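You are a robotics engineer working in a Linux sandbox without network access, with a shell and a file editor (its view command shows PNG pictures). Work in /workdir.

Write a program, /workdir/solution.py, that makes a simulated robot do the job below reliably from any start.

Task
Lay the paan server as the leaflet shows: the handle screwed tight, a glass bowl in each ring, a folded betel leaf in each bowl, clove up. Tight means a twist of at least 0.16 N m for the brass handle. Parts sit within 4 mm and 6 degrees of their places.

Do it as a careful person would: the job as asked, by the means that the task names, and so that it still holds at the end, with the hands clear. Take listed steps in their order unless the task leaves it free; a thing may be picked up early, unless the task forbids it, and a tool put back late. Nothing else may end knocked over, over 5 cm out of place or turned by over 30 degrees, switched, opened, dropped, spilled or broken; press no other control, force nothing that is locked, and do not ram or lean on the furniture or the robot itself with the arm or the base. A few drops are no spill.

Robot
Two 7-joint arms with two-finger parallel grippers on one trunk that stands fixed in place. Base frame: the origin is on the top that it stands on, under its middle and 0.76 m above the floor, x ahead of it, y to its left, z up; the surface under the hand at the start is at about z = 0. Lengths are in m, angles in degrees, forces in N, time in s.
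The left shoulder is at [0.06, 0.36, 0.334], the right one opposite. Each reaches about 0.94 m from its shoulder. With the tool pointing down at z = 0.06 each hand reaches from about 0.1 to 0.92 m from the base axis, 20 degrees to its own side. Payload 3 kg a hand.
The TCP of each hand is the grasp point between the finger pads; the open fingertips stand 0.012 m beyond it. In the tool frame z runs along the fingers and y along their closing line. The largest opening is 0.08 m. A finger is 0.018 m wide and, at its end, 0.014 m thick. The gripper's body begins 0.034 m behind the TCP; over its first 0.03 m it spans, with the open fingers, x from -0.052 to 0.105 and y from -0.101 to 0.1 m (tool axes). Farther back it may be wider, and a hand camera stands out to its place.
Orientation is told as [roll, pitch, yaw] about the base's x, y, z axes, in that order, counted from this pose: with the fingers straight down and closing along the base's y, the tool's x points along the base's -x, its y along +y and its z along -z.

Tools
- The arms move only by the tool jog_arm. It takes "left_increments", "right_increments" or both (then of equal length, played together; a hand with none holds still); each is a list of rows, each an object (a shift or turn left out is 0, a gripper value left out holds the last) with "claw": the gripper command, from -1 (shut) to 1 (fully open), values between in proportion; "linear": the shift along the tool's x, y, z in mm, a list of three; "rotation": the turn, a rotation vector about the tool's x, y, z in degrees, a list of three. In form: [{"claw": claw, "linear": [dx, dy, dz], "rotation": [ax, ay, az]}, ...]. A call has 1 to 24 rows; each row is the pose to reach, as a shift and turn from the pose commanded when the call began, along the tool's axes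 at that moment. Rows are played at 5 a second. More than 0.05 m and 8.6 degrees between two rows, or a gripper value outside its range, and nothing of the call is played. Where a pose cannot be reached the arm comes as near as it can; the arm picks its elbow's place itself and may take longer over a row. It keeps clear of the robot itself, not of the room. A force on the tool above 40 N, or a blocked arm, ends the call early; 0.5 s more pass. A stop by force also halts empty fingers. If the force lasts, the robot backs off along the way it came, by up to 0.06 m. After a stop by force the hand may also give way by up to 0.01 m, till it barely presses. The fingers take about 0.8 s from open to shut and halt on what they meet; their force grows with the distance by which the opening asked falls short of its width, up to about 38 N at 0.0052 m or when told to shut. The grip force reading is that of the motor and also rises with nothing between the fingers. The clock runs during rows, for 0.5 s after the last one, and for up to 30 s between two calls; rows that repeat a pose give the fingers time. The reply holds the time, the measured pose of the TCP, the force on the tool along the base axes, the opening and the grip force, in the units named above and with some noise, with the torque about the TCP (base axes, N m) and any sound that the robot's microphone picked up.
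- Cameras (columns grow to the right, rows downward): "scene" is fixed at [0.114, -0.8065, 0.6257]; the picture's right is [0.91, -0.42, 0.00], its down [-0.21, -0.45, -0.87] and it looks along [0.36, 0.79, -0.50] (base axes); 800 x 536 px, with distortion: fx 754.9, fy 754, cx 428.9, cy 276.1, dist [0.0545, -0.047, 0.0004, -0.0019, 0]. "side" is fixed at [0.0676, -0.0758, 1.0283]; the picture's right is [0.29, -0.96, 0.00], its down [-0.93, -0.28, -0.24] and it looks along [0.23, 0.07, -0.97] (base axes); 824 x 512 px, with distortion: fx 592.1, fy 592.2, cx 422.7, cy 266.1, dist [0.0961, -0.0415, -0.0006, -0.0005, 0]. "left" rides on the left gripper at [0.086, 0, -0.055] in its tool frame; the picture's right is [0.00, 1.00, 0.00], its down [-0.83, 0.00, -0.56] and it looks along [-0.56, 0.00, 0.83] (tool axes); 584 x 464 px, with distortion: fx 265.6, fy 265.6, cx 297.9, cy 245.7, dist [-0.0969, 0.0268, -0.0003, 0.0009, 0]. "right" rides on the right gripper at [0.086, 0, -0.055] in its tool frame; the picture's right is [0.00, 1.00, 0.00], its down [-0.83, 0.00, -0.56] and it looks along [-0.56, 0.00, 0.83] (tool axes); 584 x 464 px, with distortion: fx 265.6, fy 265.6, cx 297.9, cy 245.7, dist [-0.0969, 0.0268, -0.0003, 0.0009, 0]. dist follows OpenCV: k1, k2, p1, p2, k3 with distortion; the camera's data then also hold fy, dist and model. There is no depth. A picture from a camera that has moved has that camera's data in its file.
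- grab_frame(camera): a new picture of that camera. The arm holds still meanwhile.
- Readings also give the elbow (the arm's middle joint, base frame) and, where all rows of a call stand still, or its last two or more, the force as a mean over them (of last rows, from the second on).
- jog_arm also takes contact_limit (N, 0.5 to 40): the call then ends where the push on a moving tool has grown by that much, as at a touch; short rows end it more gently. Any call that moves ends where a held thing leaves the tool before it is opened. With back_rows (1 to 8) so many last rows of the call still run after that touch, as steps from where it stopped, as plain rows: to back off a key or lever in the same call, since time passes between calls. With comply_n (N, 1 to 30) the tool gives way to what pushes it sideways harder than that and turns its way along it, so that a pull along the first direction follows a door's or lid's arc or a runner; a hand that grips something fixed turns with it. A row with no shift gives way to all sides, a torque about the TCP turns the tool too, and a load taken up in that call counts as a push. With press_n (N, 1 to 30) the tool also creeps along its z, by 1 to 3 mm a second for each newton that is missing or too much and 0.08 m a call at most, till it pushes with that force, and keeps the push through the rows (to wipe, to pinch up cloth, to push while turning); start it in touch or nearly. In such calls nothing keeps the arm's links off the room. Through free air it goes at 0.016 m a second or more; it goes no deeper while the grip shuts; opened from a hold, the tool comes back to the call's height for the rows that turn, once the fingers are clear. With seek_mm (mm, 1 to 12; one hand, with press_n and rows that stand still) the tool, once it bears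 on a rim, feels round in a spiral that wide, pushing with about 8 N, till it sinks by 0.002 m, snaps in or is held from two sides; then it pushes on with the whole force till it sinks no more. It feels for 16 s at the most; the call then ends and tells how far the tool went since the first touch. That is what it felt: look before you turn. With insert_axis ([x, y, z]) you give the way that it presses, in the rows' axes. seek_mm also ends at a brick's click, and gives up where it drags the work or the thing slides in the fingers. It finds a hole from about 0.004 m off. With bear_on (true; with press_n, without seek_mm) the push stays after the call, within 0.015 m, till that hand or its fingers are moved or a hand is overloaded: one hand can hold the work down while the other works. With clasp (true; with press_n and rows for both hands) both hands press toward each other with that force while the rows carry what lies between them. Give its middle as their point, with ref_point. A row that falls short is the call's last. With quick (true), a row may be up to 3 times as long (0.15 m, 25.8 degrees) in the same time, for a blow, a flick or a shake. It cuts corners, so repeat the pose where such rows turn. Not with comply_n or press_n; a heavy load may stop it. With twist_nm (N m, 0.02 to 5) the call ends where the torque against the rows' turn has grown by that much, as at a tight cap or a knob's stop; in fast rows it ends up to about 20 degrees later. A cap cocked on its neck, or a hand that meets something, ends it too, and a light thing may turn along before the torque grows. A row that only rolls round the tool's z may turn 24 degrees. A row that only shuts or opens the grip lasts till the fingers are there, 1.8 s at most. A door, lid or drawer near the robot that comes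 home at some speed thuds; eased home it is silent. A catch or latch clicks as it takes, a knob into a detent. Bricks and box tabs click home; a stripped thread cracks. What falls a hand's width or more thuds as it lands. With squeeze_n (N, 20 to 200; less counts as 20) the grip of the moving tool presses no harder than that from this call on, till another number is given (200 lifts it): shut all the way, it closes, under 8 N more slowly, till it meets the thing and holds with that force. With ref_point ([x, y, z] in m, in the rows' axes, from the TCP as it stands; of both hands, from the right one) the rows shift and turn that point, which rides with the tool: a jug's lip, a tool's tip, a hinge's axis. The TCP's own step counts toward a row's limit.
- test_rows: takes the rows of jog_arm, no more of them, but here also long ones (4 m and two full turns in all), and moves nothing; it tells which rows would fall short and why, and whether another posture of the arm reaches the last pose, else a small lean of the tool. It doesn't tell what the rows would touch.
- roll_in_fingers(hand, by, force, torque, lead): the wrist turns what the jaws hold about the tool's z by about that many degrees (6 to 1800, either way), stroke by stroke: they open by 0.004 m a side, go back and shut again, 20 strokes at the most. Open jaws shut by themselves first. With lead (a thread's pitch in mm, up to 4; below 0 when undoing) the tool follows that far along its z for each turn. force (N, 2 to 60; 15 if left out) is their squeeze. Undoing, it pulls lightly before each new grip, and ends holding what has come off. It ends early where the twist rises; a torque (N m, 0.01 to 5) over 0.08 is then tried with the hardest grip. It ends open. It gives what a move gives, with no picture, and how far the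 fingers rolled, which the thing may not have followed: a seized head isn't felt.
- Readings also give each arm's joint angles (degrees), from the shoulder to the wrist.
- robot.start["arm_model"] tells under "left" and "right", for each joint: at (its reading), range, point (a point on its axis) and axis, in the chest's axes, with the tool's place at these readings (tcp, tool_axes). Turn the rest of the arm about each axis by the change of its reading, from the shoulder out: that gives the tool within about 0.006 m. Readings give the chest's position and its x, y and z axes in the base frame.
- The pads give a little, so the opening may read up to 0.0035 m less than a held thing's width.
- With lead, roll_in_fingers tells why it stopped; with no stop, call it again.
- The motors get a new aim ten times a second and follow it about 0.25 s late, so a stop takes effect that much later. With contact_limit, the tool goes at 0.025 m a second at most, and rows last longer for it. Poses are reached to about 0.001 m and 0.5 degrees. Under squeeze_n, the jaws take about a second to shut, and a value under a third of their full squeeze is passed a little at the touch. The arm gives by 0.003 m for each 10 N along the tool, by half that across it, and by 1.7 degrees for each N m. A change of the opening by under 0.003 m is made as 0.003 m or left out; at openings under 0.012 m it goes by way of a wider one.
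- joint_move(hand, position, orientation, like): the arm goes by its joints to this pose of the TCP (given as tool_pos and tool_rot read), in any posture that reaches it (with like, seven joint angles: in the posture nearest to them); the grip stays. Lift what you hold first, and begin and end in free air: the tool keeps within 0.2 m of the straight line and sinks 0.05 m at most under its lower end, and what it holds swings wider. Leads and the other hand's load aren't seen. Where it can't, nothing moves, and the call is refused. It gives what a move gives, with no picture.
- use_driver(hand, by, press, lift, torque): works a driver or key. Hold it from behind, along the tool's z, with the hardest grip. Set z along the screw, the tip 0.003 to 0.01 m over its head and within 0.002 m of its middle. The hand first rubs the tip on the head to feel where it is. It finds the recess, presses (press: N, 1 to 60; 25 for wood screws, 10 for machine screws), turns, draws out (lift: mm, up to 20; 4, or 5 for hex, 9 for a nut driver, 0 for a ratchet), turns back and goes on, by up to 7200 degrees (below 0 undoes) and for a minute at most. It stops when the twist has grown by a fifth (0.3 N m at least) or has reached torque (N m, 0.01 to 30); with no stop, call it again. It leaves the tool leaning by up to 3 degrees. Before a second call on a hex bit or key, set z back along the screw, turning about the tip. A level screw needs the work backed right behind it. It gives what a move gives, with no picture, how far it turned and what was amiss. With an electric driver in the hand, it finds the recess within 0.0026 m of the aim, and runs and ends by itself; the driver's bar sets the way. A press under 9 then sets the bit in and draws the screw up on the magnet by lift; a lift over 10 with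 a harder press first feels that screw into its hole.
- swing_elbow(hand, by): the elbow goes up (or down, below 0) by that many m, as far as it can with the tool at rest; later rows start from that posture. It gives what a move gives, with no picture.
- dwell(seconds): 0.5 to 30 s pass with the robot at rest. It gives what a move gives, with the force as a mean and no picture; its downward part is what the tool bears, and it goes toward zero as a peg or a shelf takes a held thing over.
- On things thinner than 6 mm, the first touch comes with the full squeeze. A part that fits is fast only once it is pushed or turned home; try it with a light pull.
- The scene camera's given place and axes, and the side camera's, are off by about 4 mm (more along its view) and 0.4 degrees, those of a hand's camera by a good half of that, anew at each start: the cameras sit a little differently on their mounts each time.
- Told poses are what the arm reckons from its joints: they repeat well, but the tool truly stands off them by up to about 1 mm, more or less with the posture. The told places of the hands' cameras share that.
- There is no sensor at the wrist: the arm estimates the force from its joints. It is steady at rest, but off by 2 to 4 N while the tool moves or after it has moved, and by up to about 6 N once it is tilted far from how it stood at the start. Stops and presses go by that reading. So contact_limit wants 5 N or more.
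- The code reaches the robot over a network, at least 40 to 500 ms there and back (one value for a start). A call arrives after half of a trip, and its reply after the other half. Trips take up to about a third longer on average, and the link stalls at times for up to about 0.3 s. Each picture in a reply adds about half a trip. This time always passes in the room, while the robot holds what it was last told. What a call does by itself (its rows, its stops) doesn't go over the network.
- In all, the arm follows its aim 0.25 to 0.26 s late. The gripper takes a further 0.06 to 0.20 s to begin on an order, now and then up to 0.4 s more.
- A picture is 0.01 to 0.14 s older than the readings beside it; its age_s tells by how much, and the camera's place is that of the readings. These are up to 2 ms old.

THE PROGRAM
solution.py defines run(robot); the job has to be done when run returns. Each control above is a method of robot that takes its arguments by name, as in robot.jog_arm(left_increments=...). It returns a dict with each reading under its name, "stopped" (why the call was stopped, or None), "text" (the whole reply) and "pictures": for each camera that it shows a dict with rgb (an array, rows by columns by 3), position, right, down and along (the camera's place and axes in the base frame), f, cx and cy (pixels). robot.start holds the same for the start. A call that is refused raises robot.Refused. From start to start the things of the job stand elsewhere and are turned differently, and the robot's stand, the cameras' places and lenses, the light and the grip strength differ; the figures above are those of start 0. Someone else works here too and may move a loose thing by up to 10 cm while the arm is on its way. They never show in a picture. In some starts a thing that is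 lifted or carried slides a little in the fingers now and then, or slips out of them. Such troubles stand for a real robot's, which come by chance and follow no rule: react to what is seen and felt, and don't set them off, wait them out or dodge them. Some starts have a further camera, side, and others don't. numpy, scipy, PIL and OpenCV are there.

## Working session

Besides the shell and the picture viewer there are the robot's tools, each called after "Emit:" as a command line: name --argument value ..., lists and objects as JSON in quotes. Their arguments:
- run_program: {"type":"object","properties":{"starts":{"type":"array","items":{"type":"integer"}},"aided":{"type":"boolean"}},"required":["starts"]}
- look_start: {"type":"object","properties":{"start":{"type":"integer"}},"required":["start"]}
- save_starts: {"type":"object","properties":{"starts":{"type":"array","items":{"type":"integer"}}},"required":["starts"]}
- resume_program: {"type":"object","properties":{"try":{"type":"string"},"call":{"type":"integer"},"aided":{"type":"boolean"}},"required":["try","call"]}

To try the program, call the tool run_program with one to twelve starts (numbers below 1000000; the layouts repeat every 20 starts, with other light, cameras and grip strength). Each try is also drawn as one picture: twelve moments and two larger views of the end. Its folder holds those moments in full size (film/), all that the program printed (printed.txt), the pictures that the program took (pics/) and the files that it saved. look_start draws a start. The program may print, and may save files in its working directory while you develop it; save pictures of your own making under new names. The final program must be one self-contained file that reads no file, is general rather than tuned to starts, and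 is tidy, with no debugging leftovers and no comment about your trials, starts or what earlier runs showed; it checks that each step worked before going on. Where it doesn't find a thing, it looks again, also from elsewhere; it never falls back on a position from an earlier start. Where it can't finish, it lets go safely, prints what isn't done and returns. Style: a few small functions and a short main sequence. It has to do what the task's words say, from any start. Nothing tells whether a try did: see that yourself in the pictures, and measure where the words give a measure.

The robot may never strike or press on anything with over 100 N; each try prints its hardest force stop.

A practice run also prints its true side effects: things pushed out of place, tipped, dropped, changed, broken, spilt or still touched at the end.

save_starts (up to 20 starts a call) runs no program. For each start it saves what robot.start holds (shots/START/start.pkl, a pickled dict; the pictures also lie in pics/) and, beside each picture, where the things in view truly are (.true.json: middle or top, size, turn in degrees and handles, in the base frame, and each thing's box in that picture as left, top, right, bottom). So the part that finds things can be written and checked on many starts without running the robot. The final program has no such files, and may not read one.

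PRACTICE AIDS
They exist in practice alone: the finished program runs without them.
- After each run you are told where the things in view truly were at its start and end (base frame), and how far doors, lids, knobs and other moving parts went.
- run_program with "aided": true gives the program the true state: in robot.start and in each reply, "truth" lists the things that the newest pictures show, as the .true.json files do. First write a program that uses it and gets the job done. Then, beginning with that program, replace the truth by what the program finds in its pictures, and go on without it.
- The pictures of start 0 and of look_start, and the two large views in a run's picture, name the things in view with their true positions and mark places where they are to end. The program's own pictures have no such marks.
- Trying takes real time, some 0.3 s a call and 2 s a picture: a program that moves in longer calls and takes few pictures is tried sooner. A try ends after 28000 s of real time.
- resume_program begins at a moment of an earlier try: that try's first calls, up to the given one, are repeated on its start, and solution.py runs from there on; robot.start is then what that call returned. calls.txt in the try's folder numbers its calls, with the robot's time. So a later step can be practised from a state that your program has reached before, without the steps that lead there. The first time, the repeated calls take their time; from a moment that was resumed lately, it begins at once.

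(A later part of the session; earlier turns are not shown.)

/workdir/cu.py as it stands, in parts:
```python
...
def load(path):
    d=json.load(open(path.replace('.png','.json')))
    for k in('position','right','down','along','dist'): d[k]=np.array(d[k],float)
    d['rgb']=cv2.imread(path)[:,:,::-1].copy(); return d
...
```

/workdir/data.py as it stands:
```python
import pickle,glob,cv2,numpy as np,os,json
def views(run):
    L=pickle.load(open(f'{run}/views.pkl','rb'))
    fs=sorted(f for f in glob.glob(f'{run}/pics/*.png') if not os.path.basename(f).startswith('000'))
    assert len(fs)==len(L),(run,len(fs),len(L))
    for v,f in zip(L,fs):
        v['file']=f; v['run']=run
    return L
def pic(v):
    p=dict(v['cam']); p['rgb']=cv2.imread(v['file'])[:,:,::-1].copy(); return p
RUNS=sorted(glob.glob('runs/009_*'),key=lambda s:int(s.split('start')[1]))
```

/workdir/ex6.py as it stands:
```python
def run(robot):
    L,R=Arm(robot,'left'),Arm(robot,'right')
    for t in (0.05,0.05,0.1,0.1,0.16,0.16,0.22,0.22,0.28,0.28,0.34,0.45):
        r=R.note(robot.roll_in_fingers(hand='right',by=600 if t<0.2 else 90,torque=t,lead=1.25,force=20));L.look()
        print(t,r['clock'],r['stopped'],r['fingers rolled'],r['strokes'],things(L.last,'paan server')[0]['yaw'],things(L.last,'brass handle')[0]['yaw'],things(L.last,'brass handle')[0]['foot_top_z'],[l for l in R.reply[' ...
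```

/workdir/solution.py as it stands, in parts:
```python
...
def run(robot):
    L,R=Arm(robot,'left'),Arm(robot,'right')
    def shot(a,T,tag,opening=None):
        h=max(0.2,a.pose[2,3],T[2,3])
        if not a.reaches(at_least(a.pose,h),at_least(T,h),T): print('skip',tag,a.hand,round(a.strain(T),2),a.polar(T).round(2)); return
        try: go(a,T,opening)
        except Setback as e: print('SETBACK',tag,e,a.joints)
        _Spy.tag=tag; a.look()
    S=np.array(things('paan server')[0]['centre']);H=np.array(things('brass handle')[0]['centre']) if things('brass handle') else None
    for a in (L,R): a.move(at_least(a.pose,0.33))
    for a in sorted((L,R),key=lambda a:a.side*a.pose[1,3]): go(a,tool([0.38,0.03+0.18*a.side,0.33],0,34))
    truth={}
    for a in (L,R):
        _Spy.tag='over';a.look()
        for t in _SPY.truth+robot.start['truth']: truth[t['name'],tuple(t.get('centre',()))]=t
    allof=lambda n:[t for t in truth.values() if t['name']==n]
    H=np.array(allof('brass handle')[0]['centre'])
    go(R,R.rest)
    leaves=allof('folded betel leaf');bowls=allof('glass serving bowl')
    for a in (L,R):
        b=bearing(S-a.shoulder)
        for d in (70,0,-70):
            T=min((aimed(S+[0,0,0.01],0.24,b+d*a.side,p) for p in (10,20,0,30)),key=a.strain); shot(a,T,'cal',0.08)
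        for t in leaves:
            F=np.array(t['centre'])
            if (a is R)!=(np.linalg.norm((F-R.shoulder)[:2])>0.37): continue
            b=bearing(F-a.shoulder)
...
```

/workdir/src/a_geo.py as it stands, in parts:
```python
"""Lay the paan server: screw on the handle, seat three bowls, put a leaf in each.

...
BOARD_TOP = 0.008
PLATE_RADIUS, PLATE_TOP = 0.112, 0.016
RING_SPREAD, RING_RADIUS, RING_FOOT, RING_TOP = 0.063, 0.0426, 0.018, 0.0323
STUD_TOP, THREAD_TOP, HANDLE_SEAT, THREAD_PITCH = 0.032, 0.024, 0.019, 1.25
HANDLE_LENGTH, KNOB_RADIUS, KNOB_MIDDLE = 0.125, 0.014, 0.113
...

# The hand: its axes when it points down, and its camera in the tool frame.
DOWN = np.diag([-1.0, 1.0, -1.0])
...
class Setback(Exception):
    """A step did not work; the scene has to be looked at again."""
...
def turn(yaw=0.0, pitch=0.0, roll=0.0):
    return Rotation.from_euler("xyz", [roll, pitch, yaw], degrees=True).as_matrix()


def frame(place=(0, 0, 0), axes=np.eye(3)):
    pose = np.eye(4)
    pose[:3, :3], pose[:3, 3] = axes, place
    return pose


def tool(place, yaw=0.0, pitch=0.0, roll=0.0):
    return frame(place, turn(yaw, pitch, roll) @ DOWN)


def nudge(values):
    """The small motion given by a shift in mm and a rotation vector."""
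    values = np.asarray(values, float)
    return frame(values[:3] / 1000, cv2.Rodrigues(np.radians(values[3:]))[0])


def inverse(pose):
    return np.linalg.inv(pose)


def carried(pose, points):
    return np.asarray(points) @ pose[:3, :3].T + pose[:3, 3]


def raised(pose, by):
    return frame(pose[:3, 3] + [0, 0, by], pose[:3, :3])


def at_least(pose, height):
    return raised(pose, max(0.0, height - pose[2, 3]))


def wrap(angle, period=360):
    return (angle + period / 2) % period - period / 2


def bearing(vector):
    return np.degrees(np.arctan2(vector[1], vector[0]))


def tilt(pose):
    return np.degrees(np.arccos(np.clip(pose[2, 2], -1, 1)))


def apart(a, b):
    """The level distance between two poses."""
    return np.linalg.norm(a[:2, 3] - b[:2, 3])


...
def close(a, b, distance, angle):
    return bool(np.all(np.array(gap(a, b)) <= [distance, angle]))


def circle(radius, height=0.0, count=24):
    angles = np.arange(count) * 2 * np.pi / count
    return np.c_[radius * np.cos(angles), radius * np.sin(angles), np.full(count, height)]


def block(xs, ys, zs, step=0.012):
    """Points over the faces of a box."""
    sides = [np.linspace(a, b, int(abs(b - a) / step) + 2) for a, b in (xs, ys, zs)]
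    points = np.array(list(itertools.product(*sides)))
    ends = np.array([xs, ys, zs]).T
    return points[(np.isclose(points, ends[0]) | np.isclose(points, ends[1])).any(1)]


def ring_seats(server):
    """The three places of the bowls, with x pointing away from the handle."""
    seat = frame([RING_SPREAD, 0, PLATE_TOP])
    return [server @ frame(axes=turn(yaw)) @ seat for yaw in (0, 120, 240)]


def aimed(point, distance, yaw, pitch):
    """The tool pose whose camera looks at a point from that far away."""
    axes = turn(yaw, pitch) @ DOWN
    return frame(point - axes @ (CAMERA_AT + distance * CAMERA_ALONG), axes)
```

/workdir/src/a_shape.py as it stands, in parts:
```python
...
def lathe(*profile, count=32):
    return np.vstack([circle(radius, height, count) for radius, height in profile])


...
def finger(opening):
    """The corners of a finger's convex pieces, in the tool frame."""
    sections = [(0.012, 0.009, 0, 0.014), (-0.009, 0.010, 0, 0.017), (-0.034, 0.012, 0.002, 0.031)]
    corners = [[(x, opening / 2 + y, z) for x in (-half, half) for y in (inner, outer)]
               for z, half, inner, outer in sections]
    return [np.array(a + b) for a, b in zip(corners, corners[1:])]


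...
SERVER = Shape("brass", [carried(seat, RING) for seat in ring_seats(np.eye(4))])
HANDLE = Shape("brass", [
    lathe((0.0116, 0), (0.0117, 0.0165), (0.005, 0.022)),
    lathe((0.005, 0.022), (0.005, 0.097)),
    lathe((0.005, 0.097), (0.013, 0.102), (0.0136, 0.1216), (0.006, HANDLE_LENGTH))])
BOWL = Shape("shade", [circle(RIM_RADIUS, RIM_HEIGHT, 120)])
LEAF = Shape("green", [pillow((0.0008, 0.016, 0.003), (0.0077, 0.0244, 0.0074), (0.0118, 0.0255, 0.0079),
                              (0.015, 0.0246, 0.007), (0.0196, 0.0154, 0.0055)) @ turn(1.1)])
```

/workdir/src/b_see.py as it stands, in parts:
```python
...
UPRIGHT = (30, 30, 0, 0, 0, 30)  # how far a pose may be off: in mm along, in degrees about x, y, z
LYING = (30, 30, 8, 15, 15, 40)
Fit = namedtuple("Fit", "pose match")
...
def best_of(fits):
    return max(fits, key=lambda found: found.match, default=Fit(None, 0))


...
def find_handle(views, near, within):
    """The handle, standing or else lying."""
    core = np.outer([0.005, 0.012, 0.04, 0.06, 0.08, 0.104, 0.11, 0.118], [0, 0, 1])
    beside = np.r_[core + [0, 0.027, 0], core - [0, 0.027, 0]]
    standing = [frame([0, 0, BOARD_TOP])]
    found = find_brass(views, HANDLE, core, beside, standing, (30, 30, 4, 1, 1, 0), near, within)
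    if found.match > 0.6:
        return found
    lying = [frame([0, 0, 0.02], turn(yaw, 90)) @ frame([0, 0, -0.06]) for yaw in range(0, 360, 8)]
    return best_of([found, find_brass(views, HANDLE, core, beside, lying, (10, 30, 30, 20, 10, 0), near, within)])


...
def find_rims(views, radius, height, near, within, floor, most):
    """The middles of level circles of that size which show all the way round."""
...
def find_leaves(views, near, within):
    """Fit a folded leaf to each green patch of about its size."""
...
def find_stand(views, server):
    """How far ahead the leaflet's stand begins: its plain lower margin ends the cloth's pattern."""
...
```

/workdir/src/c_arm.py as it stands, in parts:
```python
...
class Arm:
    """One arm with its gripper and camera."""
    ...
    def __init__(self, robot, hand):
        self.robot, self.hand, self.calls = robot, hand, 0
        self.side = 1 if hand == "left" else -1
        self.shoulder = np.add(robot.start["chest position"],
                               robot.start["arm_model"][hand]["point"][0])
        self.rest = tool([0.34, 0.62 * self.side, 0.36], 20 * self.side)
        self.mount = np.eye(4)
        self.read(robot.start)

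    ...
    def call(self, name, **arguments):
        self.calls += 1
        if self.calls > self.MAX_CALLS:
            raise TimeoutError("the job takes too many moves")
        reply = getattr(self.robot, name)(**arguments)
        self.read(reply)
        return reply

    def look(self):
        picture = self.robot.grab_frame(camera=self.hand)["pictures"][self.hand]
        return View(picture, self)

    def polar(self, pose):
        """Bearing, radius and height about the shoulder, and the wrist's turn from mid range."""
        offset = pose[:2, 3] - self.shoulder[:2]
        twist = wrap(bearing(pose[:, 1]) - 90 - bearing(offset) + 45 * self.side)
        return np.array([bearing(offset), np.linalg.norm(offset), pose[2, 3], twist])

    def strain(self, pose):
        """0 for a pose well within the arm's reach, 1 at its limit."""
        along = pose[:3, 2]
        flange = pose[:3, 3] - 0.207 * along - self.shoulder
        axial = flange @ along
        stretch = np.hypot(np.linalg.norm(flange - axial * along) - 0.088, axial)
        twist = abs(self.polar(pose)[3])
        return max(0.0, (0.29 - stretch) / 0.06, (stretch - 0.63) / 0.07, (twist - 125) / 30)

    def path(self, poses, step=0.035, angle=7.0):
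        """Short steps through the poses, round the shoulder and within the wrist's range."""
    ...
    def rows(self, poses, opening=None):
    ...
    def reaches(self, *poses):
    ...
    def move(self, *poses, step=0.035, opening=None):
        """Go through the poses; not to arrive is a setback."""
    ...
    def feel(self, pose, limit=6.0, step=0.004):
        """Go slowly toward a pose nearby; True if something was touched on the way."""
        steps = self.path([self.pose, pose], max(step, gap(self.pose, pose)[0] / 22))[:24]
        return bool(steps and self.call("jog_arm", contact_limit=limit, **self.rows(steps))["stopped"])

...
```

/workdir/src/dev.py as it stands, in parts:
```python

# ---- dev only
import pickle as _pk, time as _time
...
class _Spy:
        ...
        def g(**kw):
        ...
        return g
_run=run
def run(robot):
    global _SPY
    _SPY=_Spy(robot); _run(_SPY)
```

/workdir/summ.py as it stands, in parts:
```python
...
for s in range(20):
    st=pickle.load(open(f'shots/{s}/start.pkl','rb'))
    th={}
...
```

```bash
cd /workdir; sed -i 's/@ turn(1.1)/@ turn(1.6)/' src/a_shape.py
python3 - <<'E'
s=open('/workdir/src/a_shape.py').read()
s+='''HAND = np.vstack([block((-0.02, 0.02), (-0.101, 0.101), (-0.11, -0.034)),
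                  block((-0.052, 0.106), (-0.016, 0.016), (-0.09, -0.046)),
                  lathe(*[(0.05, -back) for back in np.arange(0.11, 0.28, 0.04)], count=12)])
WRIST = lathe((0.03, -0.055), (0.055, -0.03), (0.062, 0), (0.045, 0.045), count=12)


def finger_points(opening):
    """Points along the edges of both fingers, in the tool frame."""
    one = np.vstack([np.linspace(piece[:4], piece[4:], 4).reshape(-1, 3) for piece in finger(opening)])
    return np.r_[one, one * [1, -1, 1]]


# How each kind of part is handled.
#   grips: tool poses in the part's frame, each with a cost; turns: yaws that leave it looking the same
#   openings: to go round it, to hold it and to let it go; lift: the hand's height over it for a look
#   posts: upright cylinders about points of its axis that enclose it (height, radius, half length)
Kind = namedtuple("Kind", "name shape grips turns openings lift posts")
HANDLES = Kind("handle", HANDLE,
               [(tool([0, 0, KNOB_MIDDLE], 0, pitch), abs(pitch) / 10) for pitch in (0, -20, 20, -50, -65, 50, 65)],
               range(0, 360, 20), (0.05, 0.0, 0.045), 0.04,
               [(0.008, 0.012, 0.008), (0.112, 0.014, 0.013)] + [(h / 100, 0.006, 0.006) for h in range(2, 10)])
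BOWLS = Kind("bowl", BOWL,
             [(tool([0, -0.044 * side, 0.043], 0, 0, BOWL_SLANT * side), 0) for side in (1, -1)],
             range(0, 360, 15), (0.03, 0.0, 0.024), 0.045, [(0.008, 0.037, 0.008), (0.035, 0.048, 0.019)])
LEAVES = Kind("leaf", LEAF,
              [(tool([0.004, 0, LEAF_WAIST], yaw, pitch, roll) @ frame([0, 0, -0.0055]),
                (abs(pitch) / 20) ** 2 + abs(roll) / 10)
               for yaw in (90, -90) for pitch in (-13, 13, -18, 18, -26, 26) for roll in (0, -10, 10)],
              (0, 120, 240), (0.054, 0.0385, 0.043), 0.05, [(0.012, 0.025, 0.012)])
'''
open('/workdir/src/a_shape.py','w').write(s)
s=open('/workdir/src/a_geo.py').read()
a=s.index('STUD_TOP');b=s.index('# The hand: its')
s=s[:a]+'''THREAD_TOP, HANDLE_SEAT, THREAD_PITCH_MM = 0.024, 0.019, 1.25
HANDLE_LENGTH, KNOB_MIDDLE = 0.125, 0.112
RIM_RADIUS, RIM_HEIGHT, BOWL_SLANT, BOWL_FLOOR = 0.0462, 0.053, 12.5, 0.006
BOWL_INSIDE = np.array([(0.008, 0.0256), (0.0126, 0.0304), (0.017, 0.0332), (0.0267, 0.0371),
                        (0.0356, 0.04), (0.054, 0.0443), (0.056, 0.1)])  # height, radius
CUP_RADIUS, CUP_HEIGHT = 0.035, 0.04
LEAF_WAIST, CLOVE_HEAD = 0.0115, 0.0225

'''+s[b:]
open('/workdir/src/a_geo.py','w').write(s)
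s=open('/workdir/src/c_arm.py').read()
s=s.replace('''        return max(0.0, (0.29 - stretch) / 0.06, (stretch - 0.63) / 0.07, (twist - 125) / 30)
''','''        crowding = (0.28 - np.hypot(flange[0], flange[1] + 2 * self.shoulder[1])) / 0.14
        return max(0.0, (0.29 - stretch) / 0.06, (stretch - 0.63) / 0.07, (twist - 125) / 30, crowding)

    def hull(self, pose):
        """Points over the hand and the wrist, without the fingers."""
        flange = carried(pose, [0, 0, -0.207])
        inward = np.cross(pose[:3, 2], np.cross(self.shoulder - flange, pose[:3, 2]))
        return np.r_[carried(pose, HAND), WRIST + flange + 0.088 * inward / np.linalg.norm(inward)]
''')
s=s.replace('''        self.mount = np.eye(4)
''','''        self.mount, self.calibrated = np.eye(4), False
''')
open('/workdir/src/c_arm.py','w').write(s)
E
cat > src/d_plan.py <<'E'


# ---------------------------------------------------------------- the table and the room to move

class Part:
    """A handle, bowl or leaf: where it last lay and, while it is held, the tool's pose on it."""

    def __init__(self, kind, pose):
        self.kind, self.pose, self.grip = kind, pose, None

    def posts(self, pose):
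        return [(*carried(pose, [0, 0, height]), radius, half) for height, radius, half in self.kind.posts]

    def hull(self, pose):
        return np.vstack([lathe((radius, -half), (radius, half), count=16) + (x, y, z)
                          for x, y, z, radius, half in self.posts(pose)])


class Table:
    """What has been seen on the table."""

    def __init__(self, arms):
        self.robot_posts = [(0.03, 0, 0, 0.06, 0.12)] + [(*arm.shoulder, 0.08, 0.35) for arm in arms]
        self.server, self.stand, self.parts, self.cups = None, np.inf, [], []

    def read(self, views):
        """Find everything anew in pictures that together show the table from above."""
        self.find_server(views)
        self.stand, middle = find_stand(views, self.server), self.server[:2, 3]
        self.cups = [place for place, _ in find_rims(views, CUP_RADIUS, CUP_HEIGHT, middle, 0.5, 0.45, 6)]
        handle = find_handle(views, middle, 0.45)
        parts = [Part(HANDLES, handle.pose)] if handle.match > 0.55 else []
        parts += [Part(LEAVES, leaf.pose) for leaf in sorted(find_leaves(views, middle, 0.45), key=lambda leaf: -leaf.match)
                  if leaf.match > 0.7 or apart(leaf.pose, self.server) < PLATE_RADIUS]
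        rims = [(score, frame([*place, foot])) for foot in (0, BOARD_TOP, PLATE_TOP)
                for place, score in find_rims(views, RIM_RADIUS, foot + RIM_HEIGHT, middle, 0.4, 0.36, 5)]
        self.parts = []
        for part in parts + [Part(BOWLS, pose) for _, pose in sorted(rims, key=lambda rim: -rim[0])]:
            if part.pose[0, 3] < self.stand and len(self.all(part.kind)) < 3 and not self.at(part.kind, part.pose):
                self.parts.append(part)

    def find_server(self, views):
        found = find_server(views, (0.33, 0.03), 0.3)
        if found.match < 0.3:
            raise Setback("the server is not in sight")
        self.server = found.pose

    def all(self, kind):
        return [part for part in self.parts if part.kind is kind]

    def at(self, kind, place, within=0.03):
        return next((part for part in self.all(kind) if apart(part.pose, place) < within), None)

    def posts(self, skip=()):
        """The things in the way, as upright cylinders: middle, radius and half height."""
        posts = self.robot_posts + [(*self.server[:3, 3], PLATE_RADIUS, RING_TOP)]
        posts += [(*place, 0, CUP_RADIUS + 0.003, CUP_HEIGHT) for place in self.cups]
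        for part in self.parts:
            if part not in skip and part.grip is None:
                posts += part.posts(part.pose)
        return np.array(posts)

    def room(self, points, posts):
        """The least distance of the points from the posts and from the leaning leaflet."""
        offsets = points[:, None] - posts[:, :3]
        beside = np.hypot(offsets[..., 0], offsets[..., 1]) - posts[:, 3]
        over = np.abs(offsets[..., 2]) - posts[:, 4]
        stand = np.maximum(self.stand + 0.25 * points[:, 2] - points[:, 0], points[:, 2] - 0.28)
        return min(np.maximum(beside, over).min(), stand.min())

    def cost(self, arm, poses, opening, posts):
        """How awkward the worst of the poses is for the arm; infinite if one does not fit."""
        strain = max(arm.strain(pose) for pose in poses)
        if strain > 1:
            return np.inf
        hand = np.vstack([arm.hull(pose) for pose in poses])
        fingers = np.vstack([carried(pose, finger_points(opening)) for pose in poses])
        room = min(self.room(np.r_[hand, fingers], posts), hand[:, 2].min() - 0.02, 4 * fingers[:, 2].min())
        return np.inf if room < 0.001 else 2 * strain ** 2 + 6 * max(0.0, 1 - room / 0.015) ** 2

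    def plans(self, arm, part, place):
        """The ways for an arm to take a part to a place, easiest first: cost, grip, pick and put pose."""
        kind, plans = part.kind, []
        around_pick, around_put = self.posts([part]), self.posts([part, self.at(BOWLS, place)])
        for grip, awkward in kind.grips:
            ends = []
            for pose, posts in ((part.pose, around_pick), (place, around_put)):
                tools = [pose @ frame(axes=turn(yaw)) @ grip for yaw in kind.turns]
                costs = [self.cost(arm, [one, raised(one, 0.025)], kind.openings[0], posts) for one in tools]
                ends.append([(cost, one, arm.polar(one)[3]) for cost, one in zip(costs, tools) if cost < np.inf])
            plans += [(awkward + a + b + (abs(first - last) + abs(first) / 3) / 250, grip, pick, put)
                      for (a, pick, first), (b, put, last) in itertools.product(*ends)]
        return sorted(plans, key=lambda plan: plan[0])

    def route(self, arm, goal, load):
        """Corners of a clear way to the goal: a low one with a load, else one above everything."""
        posts, start = self.posts(), arm.pose

        def room(pose):
            points = [arm.hull(pose), carried(pose, finger_points(arm.opening))]
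            return self.room(np.vstack(points + ([load.hull(pose @ inverse(load.grip))] if load else [])), posts)

        if close(start, goal, 0.015, 8):
            return [goal]
        lowest = max(start[2, 3], goal[2, 3], 0.0 if load else 0.2)
        needed = min(0.015, room(at_least(start, lowest)) - 0.001, room(at_least(goal, lowest)) - 0.001)
        for height, swerve in itertools.product(lowest + np.arange(0, 0.2, 0.02), (0, 0.06, -0.06, 0.12, -0.12)):
            up, over = at_least(start, height), at_least(goal, height)
            straight = arm.path([up, over]) or [over]
            aside = frame(turn(bearing(goal[:, 3] - start[:, 3])) @ [0, swerve, 0]) @ straight[len(straight) // 2]
            if all(room(pose) > max(needed, 0.005) and (not swerve or arm.strain(pose) < 0.8)
                   for pose in arm.path([up, aside, over], 0.015, 5)):
                return [up, aside, over, goal]
        raise Setback("there is no clear way for the hand")
E
cat > src/e_job.py <<'E'


# ---------------------------------------------------------------- looking and carrying

class Worker:
    """Both arms at the table; one works while the other rests."""

    def __init__(self, robot):
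        self.arms = [Arm(robot, "left"), Arm(robot, "right")]
        self.table, self.arm, self.load = Table(self.arms), None, None
        self.views, self.surveys, self.tight = [], 0, False

    def use(self, arm):
        """Make way for this arm; with None, both go to rest."""
        for other in sorted(self.arms, key=lambda one: -one.side * one.pose[1, 3]):
            if other is not arm:
                other.park()
        self.arm = arm

    def travel(self, goal, opening=None):
        corners = self.table.route(self.arm, goal, self.load)
        self.arm.move(*corners, step=0.02 if self.load else 0.04, opening=opening)

    def look_at(self, point, sides, pitches=(10, 20, 0, 30, -10), distance=0.25):
        """Pictures of a point, with the hand turned by about so many degrees from the arm's line."""
        arm, posts, views = self.arm, self.table.posts(), []
        for side in sides:
            yaw = bearing(point - arm.shoulder) + side * arm.side
            options = [(aimed(point, distance + back, yaw + more, pitch), 0.1 * rank + abs(more) / 50 + 10 * back)
                       for rank, pitch in enumerate(pitches) for more in (0, 25, -25) for back in (0, 0.05)]
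            costs = [extra + self.table.cost(arm, [pose], 0.08, posts) for pose, extra in options]
            for index in np.argsort(costs)[:6]:
                pose = options[index][0]
                if costs[index] < np.inf and arm.reaches(*self.table.route(arm, pose, None)):
                    self.travel(pose, 0.08)
                    views.append(arm.look())
                    break
        if not views:
            raise Setback(f"the {arm.hand} hand finds no place to look from")
        return views

    def survey(self):
        """Look over the whole table, each time from other places. The first time, fit each
        camera's true place on its hand to pictures of the server from three sides."""
        self.views, shift = [], turn(137 * self.surveys) @ [0.03, 0, 0] * (self.surveys > 0)
        self.surveys += 1
        for arm in sorted(self.arms, key=lambda one: one is not self.arm):
            self.use(arm)
            for x, y in ((0.37, 0.22), (0.44, 0.08)):
                arm.move(at_least(arm.pose, 0.33), tool([x, 0.03 + y * arm.side, 0.33] + shift, 0, 34), opening=0.08)
                self.views.append(arm.look())
            if not arm.calibrated:
                self.table.find_server(self.views[-2:])
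                views = self.views[-2:] + self.look_at(carried(self.table.server, [0, 0, 0.025]), (70, 0, -70))
                found = fit(views, SERVER, self.table.server, (30, 30, 1, 0.2, 0.2, 30), calibrate=True)
                arm.calibrated = found.match > 0.6
                if not arm.calibrated:
                    arm.mount = np.eye(4)
                    raise Setback("the pictures of the server do not agree")
        self.table.read(self.views)

    def locate(self, part, views, slack, least=0.6):
        found = fit(views, part.kind.shape, part.pose, slack)
        if found.match < least:
            raise Setback(f"the {part.kind.name} is not where it was expected")
        part.pose = found.pose

    def choose(self, part, places):
        """Settle on an arm, a grip and a place, the far ones first. Gives the grip and the part's end pose."""
        for place in sorted(places, key=lambda one: -apart(one, part.pose)):
            options = [(arm, self.table.plans(arm, part, place)) for arm in self.arms]
            options = [(plans[0][0] + 0.4 * (arm is not self.arm), arm, plans) for arm, plans in options if plans]
            for _, arm, plans in sorted(options, key=lambda option: option[0]):
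                self.use(arm)
                for _, _, pick, put in plans[:10]:
                    above = [at_least(pose, 0.2) for pose in (arm.pose, pick, put)]
                    if arm.reaches(above[0], above[1], pick, above[1], above[2], put):
                        grip = inverse(part.pose) @ pick
                        return grip, put @ inverse(grip)
        raise Setback(f"neither hand can get the {part.kind.name} to its place")

    def pick_up(self, part, grip, views, slack):
        """Look again from just above the part, take it and lift it."""
        arm, kind = self.arm, part.kind
        self.travel(raised(part.pose @ grip, kind.lift), kind.openings[0])
        view = arm.look()
        if not close(fit([view], kind.shape, part.pose, slack).pose, part.pose, 0.008, 12):
            raise Setback(f"the {kind.name} has moved")
        self.locate(part, views + [view], slack, 0.4)
        self.locate(part, [view], np.minimum(slack, 0.5), 0.5)
        arm.move(raised(part.pose @ grip, 0.03))
        if arm.feel(part.pose @ grip) and not close(arm.pose, part.pose @ grip, 0.004, 3):
            raise Setback(f"the fingers met something beside the {kind.name}")
        arm.grip(kind.openings[1])
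        self.load, part.grip = part, inverse(part.pose) @ arm.pose
        arm.move(raised(arm.pose, 0.008), raised(arm.pose, 0.03), step=0.006)
        self.check_load()

    def check_load(self):
        """See how the part now sits in the fingers. Gives the picture."""
        part, view = self.load, self.arm.look()
        found = find_held(view, part.kind.shape, view.tool @ inverse(part.grip))
        if found.match < 0.45 or self.arm.opening < 0.001:
            self.load = part.grip = None
            raise Setback(f"the {part.kind.name} is not in the fingers")
        part.grip = inverse(found.pose) @ view.tool
        return view

    def bring(self, place, above):
        """Carry the load to over a place, making up for any slip in the fingers. Gives the last picture."""
        for _ in range(4):
            try:
                self.travel(raised(place @ self.load.grip, above))
            except Setback as setback:
                print(setback)
            view = self.check_load()
            if close(view.tool @ inverse(self.load.grip), raised(place, above), 0.003, 4):
                self.arm.move(raised(place @ self.load.grip, above))
                return view
        raise Setback(f"the {self.load.kind.name} does not come to its place")

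    def bring_to_server(self, place, above):
        found = fit([self.bring(place, above)], SERVER, self.table.server, UPRIGHT)
        if found.match < 0.2 or not close(found.pose, self.table.server, 0.006, 6):
            raise Setback("the server has moved")

    def let_go(self):
        part, self.load = self.load, None
        part.pose, part.grip = self.arm.pose @ inverse(part.grip), None
        self.arm.grip(part.kind.openings[2])

    def back_off(self):
        """Put anything still held back where it came from, and raise the hand."""
        if self.load:
            try:
                self.arm.move(raised(self.arm.pose, 0.015))
                self.check_load()
                self.bring(self.load.pose, 0.03)
                self.arm.feel(self.load.pose @ self.load.grip)
            except Setback as setback:
                print(setback)
        if self.load:
            self.let_go()
        if self.arm:
            self.arm.rise(0.2)


# ---------------------------------------------------------------- the steps

def set_handle_on_stud(worker, handle):
    grip, place = worker.choose(handle, [raised(worker.table.server, THREAD_TOP)])
    arm = worker.arm
    worker.pick_up(handle, grip, worker.views, (5, 5, 3, 2, 2, 0))
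    worker.bring_to_server(place, 0.025)
    arm.feel(raised(place @ handle.grip, -0.004))
    if (arm.pose @ inverse(handle.grip))[2, 3] > THREAD_TOP + 0.004:
        arm.call("jog_arm", seek_mm=5, press_n=8, insert_axis=(-arm.pose[2, :3]).tolist(), **arm.rows([arm.pose] * 3))
    if (arm.pose @ inverse(handle.grip))[2, 3] > THREAD_TOP + 0.004:
        raise Setback("the handle does not go onto its stud")
    worker.let_go()


def twist(arm, by, torque):
    """Turn the handle; True once it resists with that torque."""
    reply = arm.call("roll_in_fingers", hand=arm.hand, by=by, force=20, torque=torque, lead=THREAD_PITCH_MM)
    return "torque" in str(reply["stopped"])


def screw_on_handle(worker):
    table = worker.table
    if not table.all(HANDLES):
        raise Setback("the handle is not in sight")
    handle = table.all(HANDLES)[0]
    if apart(handle.pose, table.server) > 0.006 or tilt(handle.pose) > 20:
        worker.tight = False
        set_handle_on_stud(worker, handle)
    if worker.tight:
        return
    arm = worker.arm
    yaw = bearing(table.server[:3, 3] - arm.shoulder) - 45 * arm.side
    square = tool(carried(table.server, [0, 0, min(handle.pose[2, 3], THREAD_TOP) + KNOB_MIDDLE]), yaw)
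    worker.travel(raised(square, 0.045), 0.05)
    worker.locate(handle, [arm.look()], (2, 2, 3, 2, 2, 0))
    arm.feel(square)
    if not any(twist(arm, 1800, 0.2) for _ in range(4)):
        raise Setback("the handle does not come tight")
    twist(arm, 40, 0.3)
    arm.move(raised(square, 0.045), opening=0.05)
    handle.pose = raised(table.server, HANDLE_SEAT)
    worker.locate(handle, [arm.look()], (0.5, 0.5, 4, 0.5, 0.5, 0))
    if handle.pose[2, 3] > HANDLE_SEAT + 0.003:
        raise Setback("the handle is not screwed down")
    worker.tight = True


def seat_bowl(worker, bowl, seats):
    grip, place = worker.choose(bowl, seats)
    arm = worker.arm
    worker.pick_up(bowl, grip, worker.views, (5, 5, 5, 2, 2, 0))
    worker.bring_to_server(place, 0.035)
    arm.feel(raised(place @ bowl.grip, -0.004))
    if (arm.pose @ inverse(bowl.grip))[2, 3] > PLATE_TOP + 0.005:
        raise Setback("the bowl does not go down into its ring")
    worker.let_go()
    arm.move(raised(arm.pose, BOWLS.lift), step=0.01)
    worker.locate(bowl, [arm.look()], (3, 3, 1, 2, 2, 0), 0.4)
    if not close(bowl.pose, place, 0.004, 180) or tilt(bowl.pose) > 5:
        raise Setback("the bowl does not sit in its ring")


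def lowest_release(place, grip, bowl):
    """The lowest pose over the leaf's place at which the opened fingers still clear the glass."""
    fingers = carried(place @ grip, finger_points(LEAVES.openings[2]))
    radii = np.linalg.norm(fingers[:, :2] - bowl.pose[:2, 3], axis=1)
    for height in np.arange(0, 0.05, 0.0005):
        if np.all(radii < np.interp(fingers[:, 2] + height - PLATE_TOP, *BOWL_INSIDE.T) + 0.001):
            break
    return raised(place, height)


def lay_leaf(worker, leaf, seats):
    table = worker.table
    reach = {arm: arm.strain(tool(leaf.pose[:3, 3], bearing(leaf.pose[:3, 3] - arm.shoulder))) for arm in worker.arms}
    worker.use(min(reach, key=lambda arm: reach[arm] - 0.3 * (arm is worker.arm)))
    views = worker.look_at(carried(leaf.pose, [0, 0, LEAF_WAIST]), (45, -45), distance=0.2)
    worker.locate(leaf, views, LYING, 0.7)
    grip, place = worker.choose(leaf, [raised(seat @ LEAF_PLACE, 0.025) for seat in seats])
    arm, bowl = worker.arm, table.at(BOWLS, place)
    worker.pick_up(leaf, grip, views, (5, 5, 4, 8, 8, 8))
    worker.bring_to_server(place, 0.04)
    place = raised(place, -0.025)
    arm.feel(lowest_release(place, leaf.grip, bowl) @ leaf.grip)
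    worker.check_load()
    worker.let_go()
    arm.move(raised(arm.pose, 0.04), step=0.01)


def inspect_leaves(worker):
    table = worker.table
    for seat in ring_seats(table.server):
        leaf = table.at(LEAVES, seat)
        leaf.pose = seat @ LEAF_PLACE
        worker.locate(leaf, worker.look_at(carried(leaf.pose, [0, 0, LEAF_WAIST]), (30, -60), (22, 28)), (30, 30, 1, 6, 6, 30))


def fill(worker, kind, put):
    """Put a part of that kind into each ring that has none."""
    table = worker.table
    for _ in range(3):
        seats = ring_seats(table.server)
        placed = [table.at(kind, seat, 0.02) for seat in seats]
        loose = [part for part in table.all(kind) if part not in placed]
        if all(placed):
            return
        if not loose:
            raise Setback(f"a {kind.name} is not in sight")
        put(worker, loose[0], [seat for seat, part in zip(seats, placed) if not part])


def run(robot):
    worker = Worker(robot)
    for _ in range(5):
        try:
            worker.survey()
            screw_on_handle(worker)
            fill(worker, BOWLS, seat_bowl)
            fill(worker, LEAVES, lay_leaf)
            inspect_leaves(worker)
            break
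        except Setback as setback:
            print("SETBACK", setback)
            worker.back_off()
    worker.use(None)
E
python3 - <<'E'
s=open('/workdir/src/c_arm.py').read()
s+='''
    def rise(self, height):
        steps = self.path([self.pose, at_least(self.pose, height)], 0.02)
        if steps:
            self.call("jog_arm", **self.rows(steps))

    def park(self):
        """Rest beside the work, with the elbow upright."""
        if not close(self.pose, self.rest, 0.02, 10):
            self.move(at_least(self.pose, 0.33), self.rest, step=0.045)
            if abs(self.joints[2]) > 15:
                self.call("joint_move", hand=self.hand, position=self.rest[:3, 3].tolist(),
                          orientation=[0, 0, 20 * self.side], like=[-43, -20, 0, 140, 0, 60, -23])
'''
open('/workdir/src/c_arm.py','w').write(s)
s=open('/workdir/src/b_see.py').read()
s=s.replace("standing = [frame([0, 0, BOARD_TOP])]","standing = [frame([0, 0, BOARD_TOP]), frame([0, 0, HANDLE_SEAT])]")
s+='''

def find_held(view, shape, expected):
    """A part between the fingers, where it may have slid or swung about their closing line."""
    slack, best = (4, 4, 4, 6, 6, 6 * (shape is LEAF)), Fit(expected, 0)
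    for slide, swing in ((0, 0), (5, 0), (0, 8), (0, -8), (4, 18), (4, -18)):
        guess = view.tool @ nudge([0, 0, slide, 0, swing, 0]) @ inverse(view.tool) @ expected
        best = best_of([best, fit([view], shape, guess, slack)])
        if best.match > 0.7:
            break
    return best
'''
open('/workdir/src/b_see.py','w').write(s)
s=open('/workdir/src/a_shape.py').read()
s+='''LEAF_PLACE = frame([0, 0, BOWL_FLOOR], turn(30))  # from a ring's seat, turned as in the leaflet
'''
open('/workdir/src/a_shape.py','w').write(s)
s=open('/workdir/src/dev.py').read()
s=s.replace("s.n>700","s.n>900")
s=s.replace("_run=run",'''_fit=fit
_FITS=[]
def _err(shape,P,truth):
    nm={id(LEAF):'folded betel leaf',id(BOWL):'glass serving bowl',id(HANDLE):'brass handle',id(SERVER):'paan server'}[id(shape)]
    off={id(LEAF):[0.004,0,0.0125],id(BOWL):[0,0,0.027],id(HANDLE):[0,0,0.0625],id(SERVER):[0,0,0.016]}[id(shape)]
    c=[(np.linalg.norm(d:=carried(Q:=P@frame(axes=turn(k)),off)-t['centre']),d,Q,t) for t in truth or [] if t['name']==nm for k in(0,120,240)]
    o='%s %s t%.1f'%(nm.split()[-1],np.round(P[:3,3]*1000).astype(int),tilt(P))
    if c:
        _,d,Q,t=min(c,key=lambda x:x[0]+(abs(wrap(bearing(x[2][:,0])-x[3]['yaw']))/3000 if shape is LEAF else 0))
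        o+=' err %s T%s'%(np.round(d*1000,1),t['tilt'])+(' y%.1f'%wrap(bearing(Q[:,0])-t['yaw']) if shape is LEAF else '')
    return o
def fit(views,shape,guess,slack,*a,**k):
    import sys
    f=_fit(views,shape,guess,slack,*a,**k)
    fr=sys._getframe(1);n=fr.f_code.co_name
    if n in('locate','find_held'): n=fr.f_back.f_code.co_name
    if not n.startswith('<'):
        print(' fit',_SPY.n,n,views[-1].arm.hand[0],len(views),'m%.2f'%f.match,_err(shape,f.pose,_SPY.truth))
        _FITS.append(dict(n=_SPY.n,who=n,shape=[id(x) for x in(SERVER,HANDLE,BOWL,LEAF)].index(id(shape)),guess=guess,slack=slack,pose=f.pose,match=f.match,mount=views[-1].arm.mount,hand=views[-1].arm.hand,nv=len(views)))
        _pk.dump(_FITS,open('fits.pkl','wb'))
    return f
_read=Table.read
def _r(s,views):
    t=_time.process_time();_read(s,views);print(' survey',_SPY.n,'%.1fs'%(_time.process_time()-t),'stand %.3f'%s.stand,'cups',len(s.cups),[(p.kind.name[0],*np.round(p.pose[:3,3]*1000).astype(int).tolist(),round(tilt(p.pose))) for p in s.parts])
Table.read=_r
_grip=Arm.grip
def _g(s,o,*a,**k):
    r=_grip(s,o,*a,**k);print(' grip',_SPY.n,s.hand[0],o,'->',s.opening,s.squeeze,np.round(s.pose[:3,3],4),_SPY.last[s.hand+'_tool_rot'],_SPY.last[s.hand+'_force']);return r
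Arm.grip=_g
_run=run''')
s=s.replace("_SPY=_Spy(robot); _run(_SPY)","_SPY=_Spy(robot); np.set_printoptions(suppress=True); _run(_SPY); print('END calls',_SPY.n,'pics',len(_LOG),'clock',_SPY.last['clock'],'real',round(_time.time()-_SPY.t0))")
open('/workdir/src/dev.py','w').write(s)
E
cat > build.sh <<'E'
cd /workdir/src; cat a_geo.py a_shape.py b_view.py b_see.py c_arm.py d_plan.py e_job.py "$@" > ../solution.py; python3 -m py_compile ../solution.py; wc -l ../solution.py
E
sh build.sh dev.py
cat > t11.py <<'E'
import pickle,json,glob,time
exec(open('solution.py').read().split('# ---- dev only')[0])
from data import *
class R: pass
for s in range(20):
    r=R();r.start=pickle.load(open(f'shots/{s}/start.pkl','rb'))
    T={}
    for f in glob.glob(f'shots/{s}/**/*.true.json',recursive=True):
        d=json.load(open(f));d=d if isinstance(d,list) else d.get('things',d)
        for t in d:
            if 'centre' in t: T[t['name'],tuple(t['centre'])]=t
    if os.path.exists(f'runs/009_start{s}'):
        for v in views(f'runs/009_start{s}')[:2]:
            for t in v['truth']:
                if 'centre' in t and not any(k[0]==t['name'] and np.linalg.norm(np.subtract(k[1],t['centre']))<0.01 for k in T): T[t['name'],tuple(t['centre'])]=t
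    T=list(T.values());g=lambda n:[t for t in T if n in t['name']]
    w=Worker(r);tb=w.table;tb.server=frame(g('paan server')[0]['centre'][:2]+[0]);tb.stand=g('leaflet')[0]['centre'][0]-0.096
    tb.cups=[t['centre'][:2] for t in T if abs(t['size'][2]-0.04)<0.003]
    H=Part(HANDLES,frame(g('brass handle')[0]['centre'][:2]+[.008]))
    B=[Part(BOWLS,frame(t['centre'][:2]+[.008])) for t in g('glass serving bowl')]
    L=[Part(LEAVES,frame(t['centre'][:2]+[.008],turn(t['yaw']))@frame([-.004,0,0])) for t in g('folded betel')]
    tb.parts=[H]+B+L;o=f'{s}: ';t0=time.time()
    def do(p,places):
        global o
        pl=max(places,key=lambda q:apart(q,p.pose));places[:]=[q for q in places if q is not pl]
        op=[(P[0],a) for a in w.arms if (P:=tb.plans(a,p,pl))]
        if not op: o+=' NONE'+str(p.pose[:2,3].round(2));p.pose=pl;return
        (c,grip,pick,put),a=min(op,key=lambda x:x[0][0])
        a.pose=raised(pick,0.03);p.grip=grip;a.opening=0.04 if p.kind is LEAVES else 0.005
        rt=tb.route(a,raised(put,{'leaf':.04,'bowl':.035,'handle':.025}[p.kind.name]),p)
        o+=' %s%s%.1f/%d/h%d'%(p.kind.name[0],a.hand[0].upper(),c,180-tilt(put),1000*(rt[1]@inverse(grip))[2,3]);p.grip=None;p.pose=pl
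    do(H,[raised(tb.server,0.019)]);S=ring_seats(tb.server)
    for b in B: do(b,S)
    S=[raised(x@LEAF_PLACE,.025) for x in ring_seats(tb.server)]
    for b in L: do(b,S)
    print(o,round(time.time()-t0,1))
E
python3 t11.py
```

```text
1056 ../solution.py
0:  hL0.0/0/h44 bR1.2/12/h151 bR1.1/12/h151 bR1.1/12/h151 lL2.3/17/h87 lL1.5/17/h87 lR2.1/13/h107 3.0Traceback (most recent call last):
  File "/workdir/t11.py", line 18, in <module>
    tb.cups=[t['centre'][:2] for t in T if abs(t['size'][2]-0.04)<0.003]
                                               ~^^^^^^^^
KeyError: 'size'
```

```bash
cd /workdir; python3 - <<'E'
s=open('src/d_plan.py').read()
a=s.index("        for height, swerve in")
s=s[:a]+'''        bends = [] if load is None else carried(self.server, np.r_[circle(0.1, 0, 18), circle(0.14, 0, 18)])
        bends = sorted(bends, key=lambda bend: apart(start, frame(bend)) + apart(goal, frame(bend)))[:24]
        for height, bend in itertools.product(lowest + np.arange(0, 0.2, 0.02), [None] + bends):
            corners = [at_least(start, height), at_least(goal, height)]
            if bend is not None:
                between = min(arm.path(corners) or corners, key=lambda pose: apart(pose, frame(bend)))
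                shift = bend - (between @ inverse(load.grip))[:3, 3]
                corners.insert(1, frame(shift * [1, 1, 0]) @ between)
            if all(room(pose) > max(needed, 0.005) and (bend is None or arm.strain(pose) < 0.8)
                   for pose in arm.path(corners, 0.015, 5)):
                return corners + [goal]
        raise Setback("there is no clear way for the hand")
'''
s=s.replace("needed = min(0.015, room(at_least(start, lowest)) - 0.001, room(at_least(goal, lowest)) - 0.001)","needed = min(0.015, room(at_least(start, lowest)) - 0.002, room(at_least(goal, lowest)) - 0.002)")
open('src/d_plan.py','w').write(s)
s=open('src/e_job.py').read()
s=s.replace("key=lambda one: -apart(one, part.pose))","key=lambda one: -abs(one[1, 3] - part.pose[1, 3]))")
s=s.replace("put(worker, loose[0],","put(worker, min(loose, key=lambda part: part.pose[0, 3]),")
open('src/e_job.py','w').write(s)
s=open('t11.py').read()
s=s.replace("t['size'][2]","t.get('size',[0]*3)[2]").replace("key=lambda q:apart(q,p.pose)","key=lambda q:abs(q[1,3]-p.pose[1,3])").replace("tb.parts=[H]","B.sort(key=lambda p:p.pose[0,3]);L.sort(key=lambda p:p.pose[0,3]);tb.parts=[H]")
s=s.replace("    w=Worker(r)","    if not g('brass handle') or not g('leaflet'): continue\n    w=Worker(r)")
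open('t11.py','w').write(s)
E
sh build.sh dev.py; python3 t11.py
```

```text
1060 ../solution.py
0:  hL0.0/0/h44 bR1.2/12/h151 bR1.1/12/h51 bR1.1/12/h51 lL2.3/17/h87 lL1.5/17/h87 lR2.1/13/h87 3.4
1:  hR0.0/0/h44 bR1.3/12/h151 bR1.1/12/h51 bR1.1/12/h51 lR3.3/26/h127 lL2.0/17/h87 lL1.4/17/h87 3.2
2:  hL0.0/0/h44 bR1.3/12/h151 bR1.1/12/h51 bR1.1/12/h51 lL4.4/17/h166 lL1.4/13/h87 lL1.4/17/h87 3.8Traceback (most recent call last):
  File "/workdir/t11.py", line 22, in <module>
    L=[Part(LEAVES,frame(t['centre'][:2]+[.008],turn(t['yaw']))@frame([-.004,0,0])) for t in g('folded betel')]
                                                     ~^^^^^^^
KeyError: 'yaw'
```

```bash
cd /workdir; python3 - <<'E'
s=open('src/d_plan.py').read()
a=s.index("        bends = [] if load")
s=s[:a]+'''        bends = [[]] + ([[bend] for bend in self.bends(goal, load)] if load else [])
        for height, bend in itertools.product(lowest + np.arange(0, 0.2, 0.02), bends):
            corners = [at_least(pose, height) for pose in (start, *bend, goal)]
            if all(room(pose) > max(needed, 0.005) and (not bend or arm.strain(pose) < 0.9)
                   for pose in arm.path(corners, 0.015, 5)[::-1]):
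                return corners + [goal]
        raise Setback("there is no clear way for the hand")

    def bends(self, goal, load):
        """Poses from which a load can come round the server's handle to its goal."""
        axis = frame(self.server[:3, 3])
        outward = turn(bearing((goal @ inverse(load.grip) - axis)[:, 3]))[:, 0]
        return [axis @ frame(axes=turn(swing * side)) @ frame(outward * out) @ inverse(axis) @ goal
                for swing in (20, 45, 70, 0) for out in (0.03, 0.07) for side in (1, -1)]
'''
open('src/d_plan.py','w').write(s)
s=open('t11.py').read()
s=s.replace("if 'centre' in t","if 'yaw' in t")
open('t11.py','w').write(s)
E
sh build.sh dev.py; python3 t11.py
```

```text
1062 ../solution.py
0:  hL0.0/0/h44 bR1.2/12/h170 bR1.1/12/h51 bR1.1/12/h51 lL2.3/17/h87 lL1.5/17/h87 lR2.1/13/h87 2.5
1:  hR0.0/0/h44 bR1.3/12/h151 bR1.1/12/h51 bR1.1/12/h51 lR3.3/26/h127 lL2.0/17/h87 lL1.4/17/h87 2.2
2:  hL0.0/0/h44 bR1.3/12/h151 bR1.1/12/h51 bR1.1/12/h51 lL4.4/17/h166 lL1.4/13/h87 lL1.4/17/h87 2.0
3:  hR0.0/0/h44 bR1.2/12/h151 bR1.2/12/h51 bR1.1/12/h51 lR1.8/17/h107 lR2.0/13/h87 lR0.9/18/h87 2.3
4:  hR0.0/0/h44 bR1.3/12/h151 bR1.2/12/h51 bR1.1/12/h51 lR2.5/17/h127 lL1.4/17/h87 lR1.4/17/h107 2.3
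5:  hR0.0/0/h44 bR1.3/12/h151 bR1.2/12/h151 bR1.7/12/h51 lR1.5/17/h127 lR1.4/17/h87 lR1.3/17/h87 2.5
6:  hL0.0/0/h43 bR1.3/12/h151 bR1.1/12/h51 bR1.1/12/h51 lL3.6/13/h167 lL2.1/17/h87 lL1.6/17/h87 2.0
7:  hL0.1/0/h44 bR1.2/12/h151 bR1.1/12/h51 bR1.1/12/h51 lR4.0/20/h107 lL1.3/17/h87 lL1.4/17/h87 2.2
8:  hR0.0/0/h44 bL1.2/12/h151 bR1.1/12/h51 bL1.1/12/h51 lL4.5/16/h107 lL1.5/17/h87 lL2.2/17/h87 2.3
9:  hL0.0/0/h43 bR1.2/12/h151 bR1.1/12/h51 bR1.1/12/h51 lR4.0/20/h107 lL1.3/17/h87 lR1.6/17/h107 2.3
10:  hR0.0/0/h44 bR1.3/12/h151 bR1.2/12/h151 bR1.7/12/h51 lR2.5/26/h127 lL1.0/17/h87 lL2.0/17/h87 2.4
11:  hR0.0/0/h44 bR1.3/12/h151 bR1.2/12/h151 bR1.7/12/h51 lR1.4/17/h127 lR1.4/13/h87 lR0.9/18/h87 2.3
12:  hL0.0/0/h44 bR1.2/12/h151 bR1.1/12/h51 bR1.1/12/h51 lR2.7/26/h107 lL1.5/17/h87 lR1.4/17/h87 2.3
13:  hL0.0/0/h44 bR1.3/12/h151 bR1.1/12/h51 bR1.1/12/h51 lL3.8/17/h166 lL1.3/13/h87 lL2.2/17/h87 1.9
14:  hL0.0/0/h44 bR1.4/12/h151 bR1.1/12/h51 bR1.1/12/h51 lL4.9/13/h87 lL2.3/13/h87 lL1.5/17/h87 1.6
15:  hL0.0/0/h44 bR1.2/12/h170 bR1.1/12/h51 bR1.1/12/h51 lL2.6/13/h107 lR3.1/16/h87 lR2.1/13/h87 2.3
16:  hR0.0/0/h44 bR1.2/12/h151 bR1.2/12/h151 bR1.6/12/h51 lR1.4/17/h107 lR1.7/17/h87 lL1.3/17/h87 2.6
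17:  hR0.0/0/h44 bL1.2/12/h151 bR1.1/12/h51 bL1.1/12/h51 lL1.6/13/h107 lL1.4/17/h87 lL1.9/17/h87 2.5
18:  hL0.0/0/h44 bR1.2/12/h170 bR1.1/12/h51 bR1.1/12/h51 lL2.4/13/h107 lL1.4/17/h87 lL1.9/17/h87 2.5
19:  hR0.0/0/h44 bR1.2/12/h151 bR1.2/12/h151 bR1.1/12/h51 lR1.9/26/h107 lR2.5/13/h87 lR1.5/17/h87 2.7
```

```bash
cd /workdir; python3 - <<'E'
s=open('t11.py').read().replace("range(20)","(0,3)")
s=s.replace("        o+=' %s%s","""        if p is B[0]:
            goal=raised(put,.035);posts=tb.posts();print('server',tb.server[:2,3],'pick',pick[:3,3].round(3),a.polar(pick).round(2),'put',put[:3,3].round(3),a.polar(put).round(2))
            for b in tb.bends(goal,p):
                pa=a.path([at_least(a.pose,goal[2,3]),b,goal],.015,5)
                h=[min(tb.room(a.hull(q),x[None]) for q in pa) for x in posts];l=[min(tb.room(p.hull(q@inverse(grip)),x[None]) for q in pa) for x in posts]
                print((b@inverse(grip))[:2,3].round(3),'hand',np.argmin(h),round(min(h),3),'load',np.argmin(l),round(min(l),3),round(max(map(a.strain,pa)),2))
        o+=' %s%s""")
exec(s)
E
```

```text
server [0.305 0.005] pick [0.268 0.169 0.051] [ 6.852e+01  5.700e-01  5.000e-02 -6.852e+01] put [ 0.305 -0.081  0.059] [ 48.79   0.37   0.06 -48.79]
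[ 0.289 -0.087] hand 8 -0.013 load 10 -0.003 0.07
[ 0.234 -0.055] hand 8 -0.01 load 11 0.006 1.08
[ 0.282 -0.126] hand 8 -0.012 load 10 -0.004 0.25
[ 0.203 -0.08 ] hand 8 -0.011 load 11 0.011 1.72
[ 0.329 -0.085] hand 8 -0.009 load 12 -0.004 0.07
[ 0.215 -0.019] hand 8 -0.009 load 11 0.009 1.22
[ 0.339 -0.123] hand 8 -0.009 load 10 -0.004 0.07
[ 0.177 -0.029] hand 8 -0.009 load 11 0.011 1.66
[ 0.365 -0.066] hand 8 -0.006 load 12 -0.002 0.07
[0.213 0.021] hand 8 -0.008 load 12 0.001 0.78
[ 0.39  -0.097] hand 8 -0.009 load 12 -0.004 0.07
[0.174 0.028] hand 8 0.005 load 11 0.005 0.87
[ 0.258 -0.076] hand 8 -0.01 load 12 -0.004 0.54
[ 0.258 -0.076] hand 8 -0.01 load 12 -0.004 0.54
[ 0.238 -0.11 ] hand 8 -0.012 load 12 -0.004 1.16
[ 0.238 -0.11 ] hand 8 -0.012 load 12 -0.004 1.16
0:  hL0.0/0/h44 bR1.2/12/h170 bR1.1/12/h51 bR1.1/12/h51 lL2.3/17/h87 lL1.5/17/h87 lR2.1/13/h87 4.1
server [0.305 0.105] pick [0.268 0.269 0.051] [ 7.169e+01  6.600e-01  5.000e-02 -7.169e+01] put [0.295 0.012 0.059] [ 5.769e+01  4.400e-01  6.000e-02 -7.269e+01]
[0.289 0.013] hand 8 -0.01 load 12 -0.001 0.0
[0.234 0.045] hand 8 -0.011 load 11 0.011 0.04
[ 0.282 -0.026] hand 8 -0.01 load 10 -0.002 0.0
[0.203 0.02 ] hand 8 -0.011 load 11 0.011 0.65
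[0.329 0.015] hand 8 -0.008 load 10 -0.002 0.0
[0.215 0.081] hand 8 -0.009 load 11 0.008 0.17
[ 0.339 -0.023] hand 8 -0.008 load 10 -0.004 0.0
[0.177 0.071] hand 8 -0.007 load 11 0.011 0.33
[0.365 0.034] hand 8 -0.009 load 10 -0.004 0.0
[0.213 0.121] hand 8 -0.001 load 12 -0.001 1.15
[0.39  0.003] hand 8 -0.006 load 12 -0.004 0.0
[0.174 0.128] hand 0 -0.015 load 11 0.004 1.31
[0.258 0.024] hand 8 -0.011 load 12 -0.002 0.01
[0.258 0.024] hand 8 -0.011 load 12 -0.002 0.01
[ 0.238 -0.01 ] hand 8 -0.008 load 12 -0.003 0.36
[ 0.238 -0.01 ] hand 8 -0.008 load 12 -0.003 0.36
3:  hR0.0/0/h44 bR1.2/12/h151 bR1.2/12/h51 bR1.1/12/h51 lR1.8/17/h107 lR2.0/13/h87 lR0.9/18/h87 4.0
```

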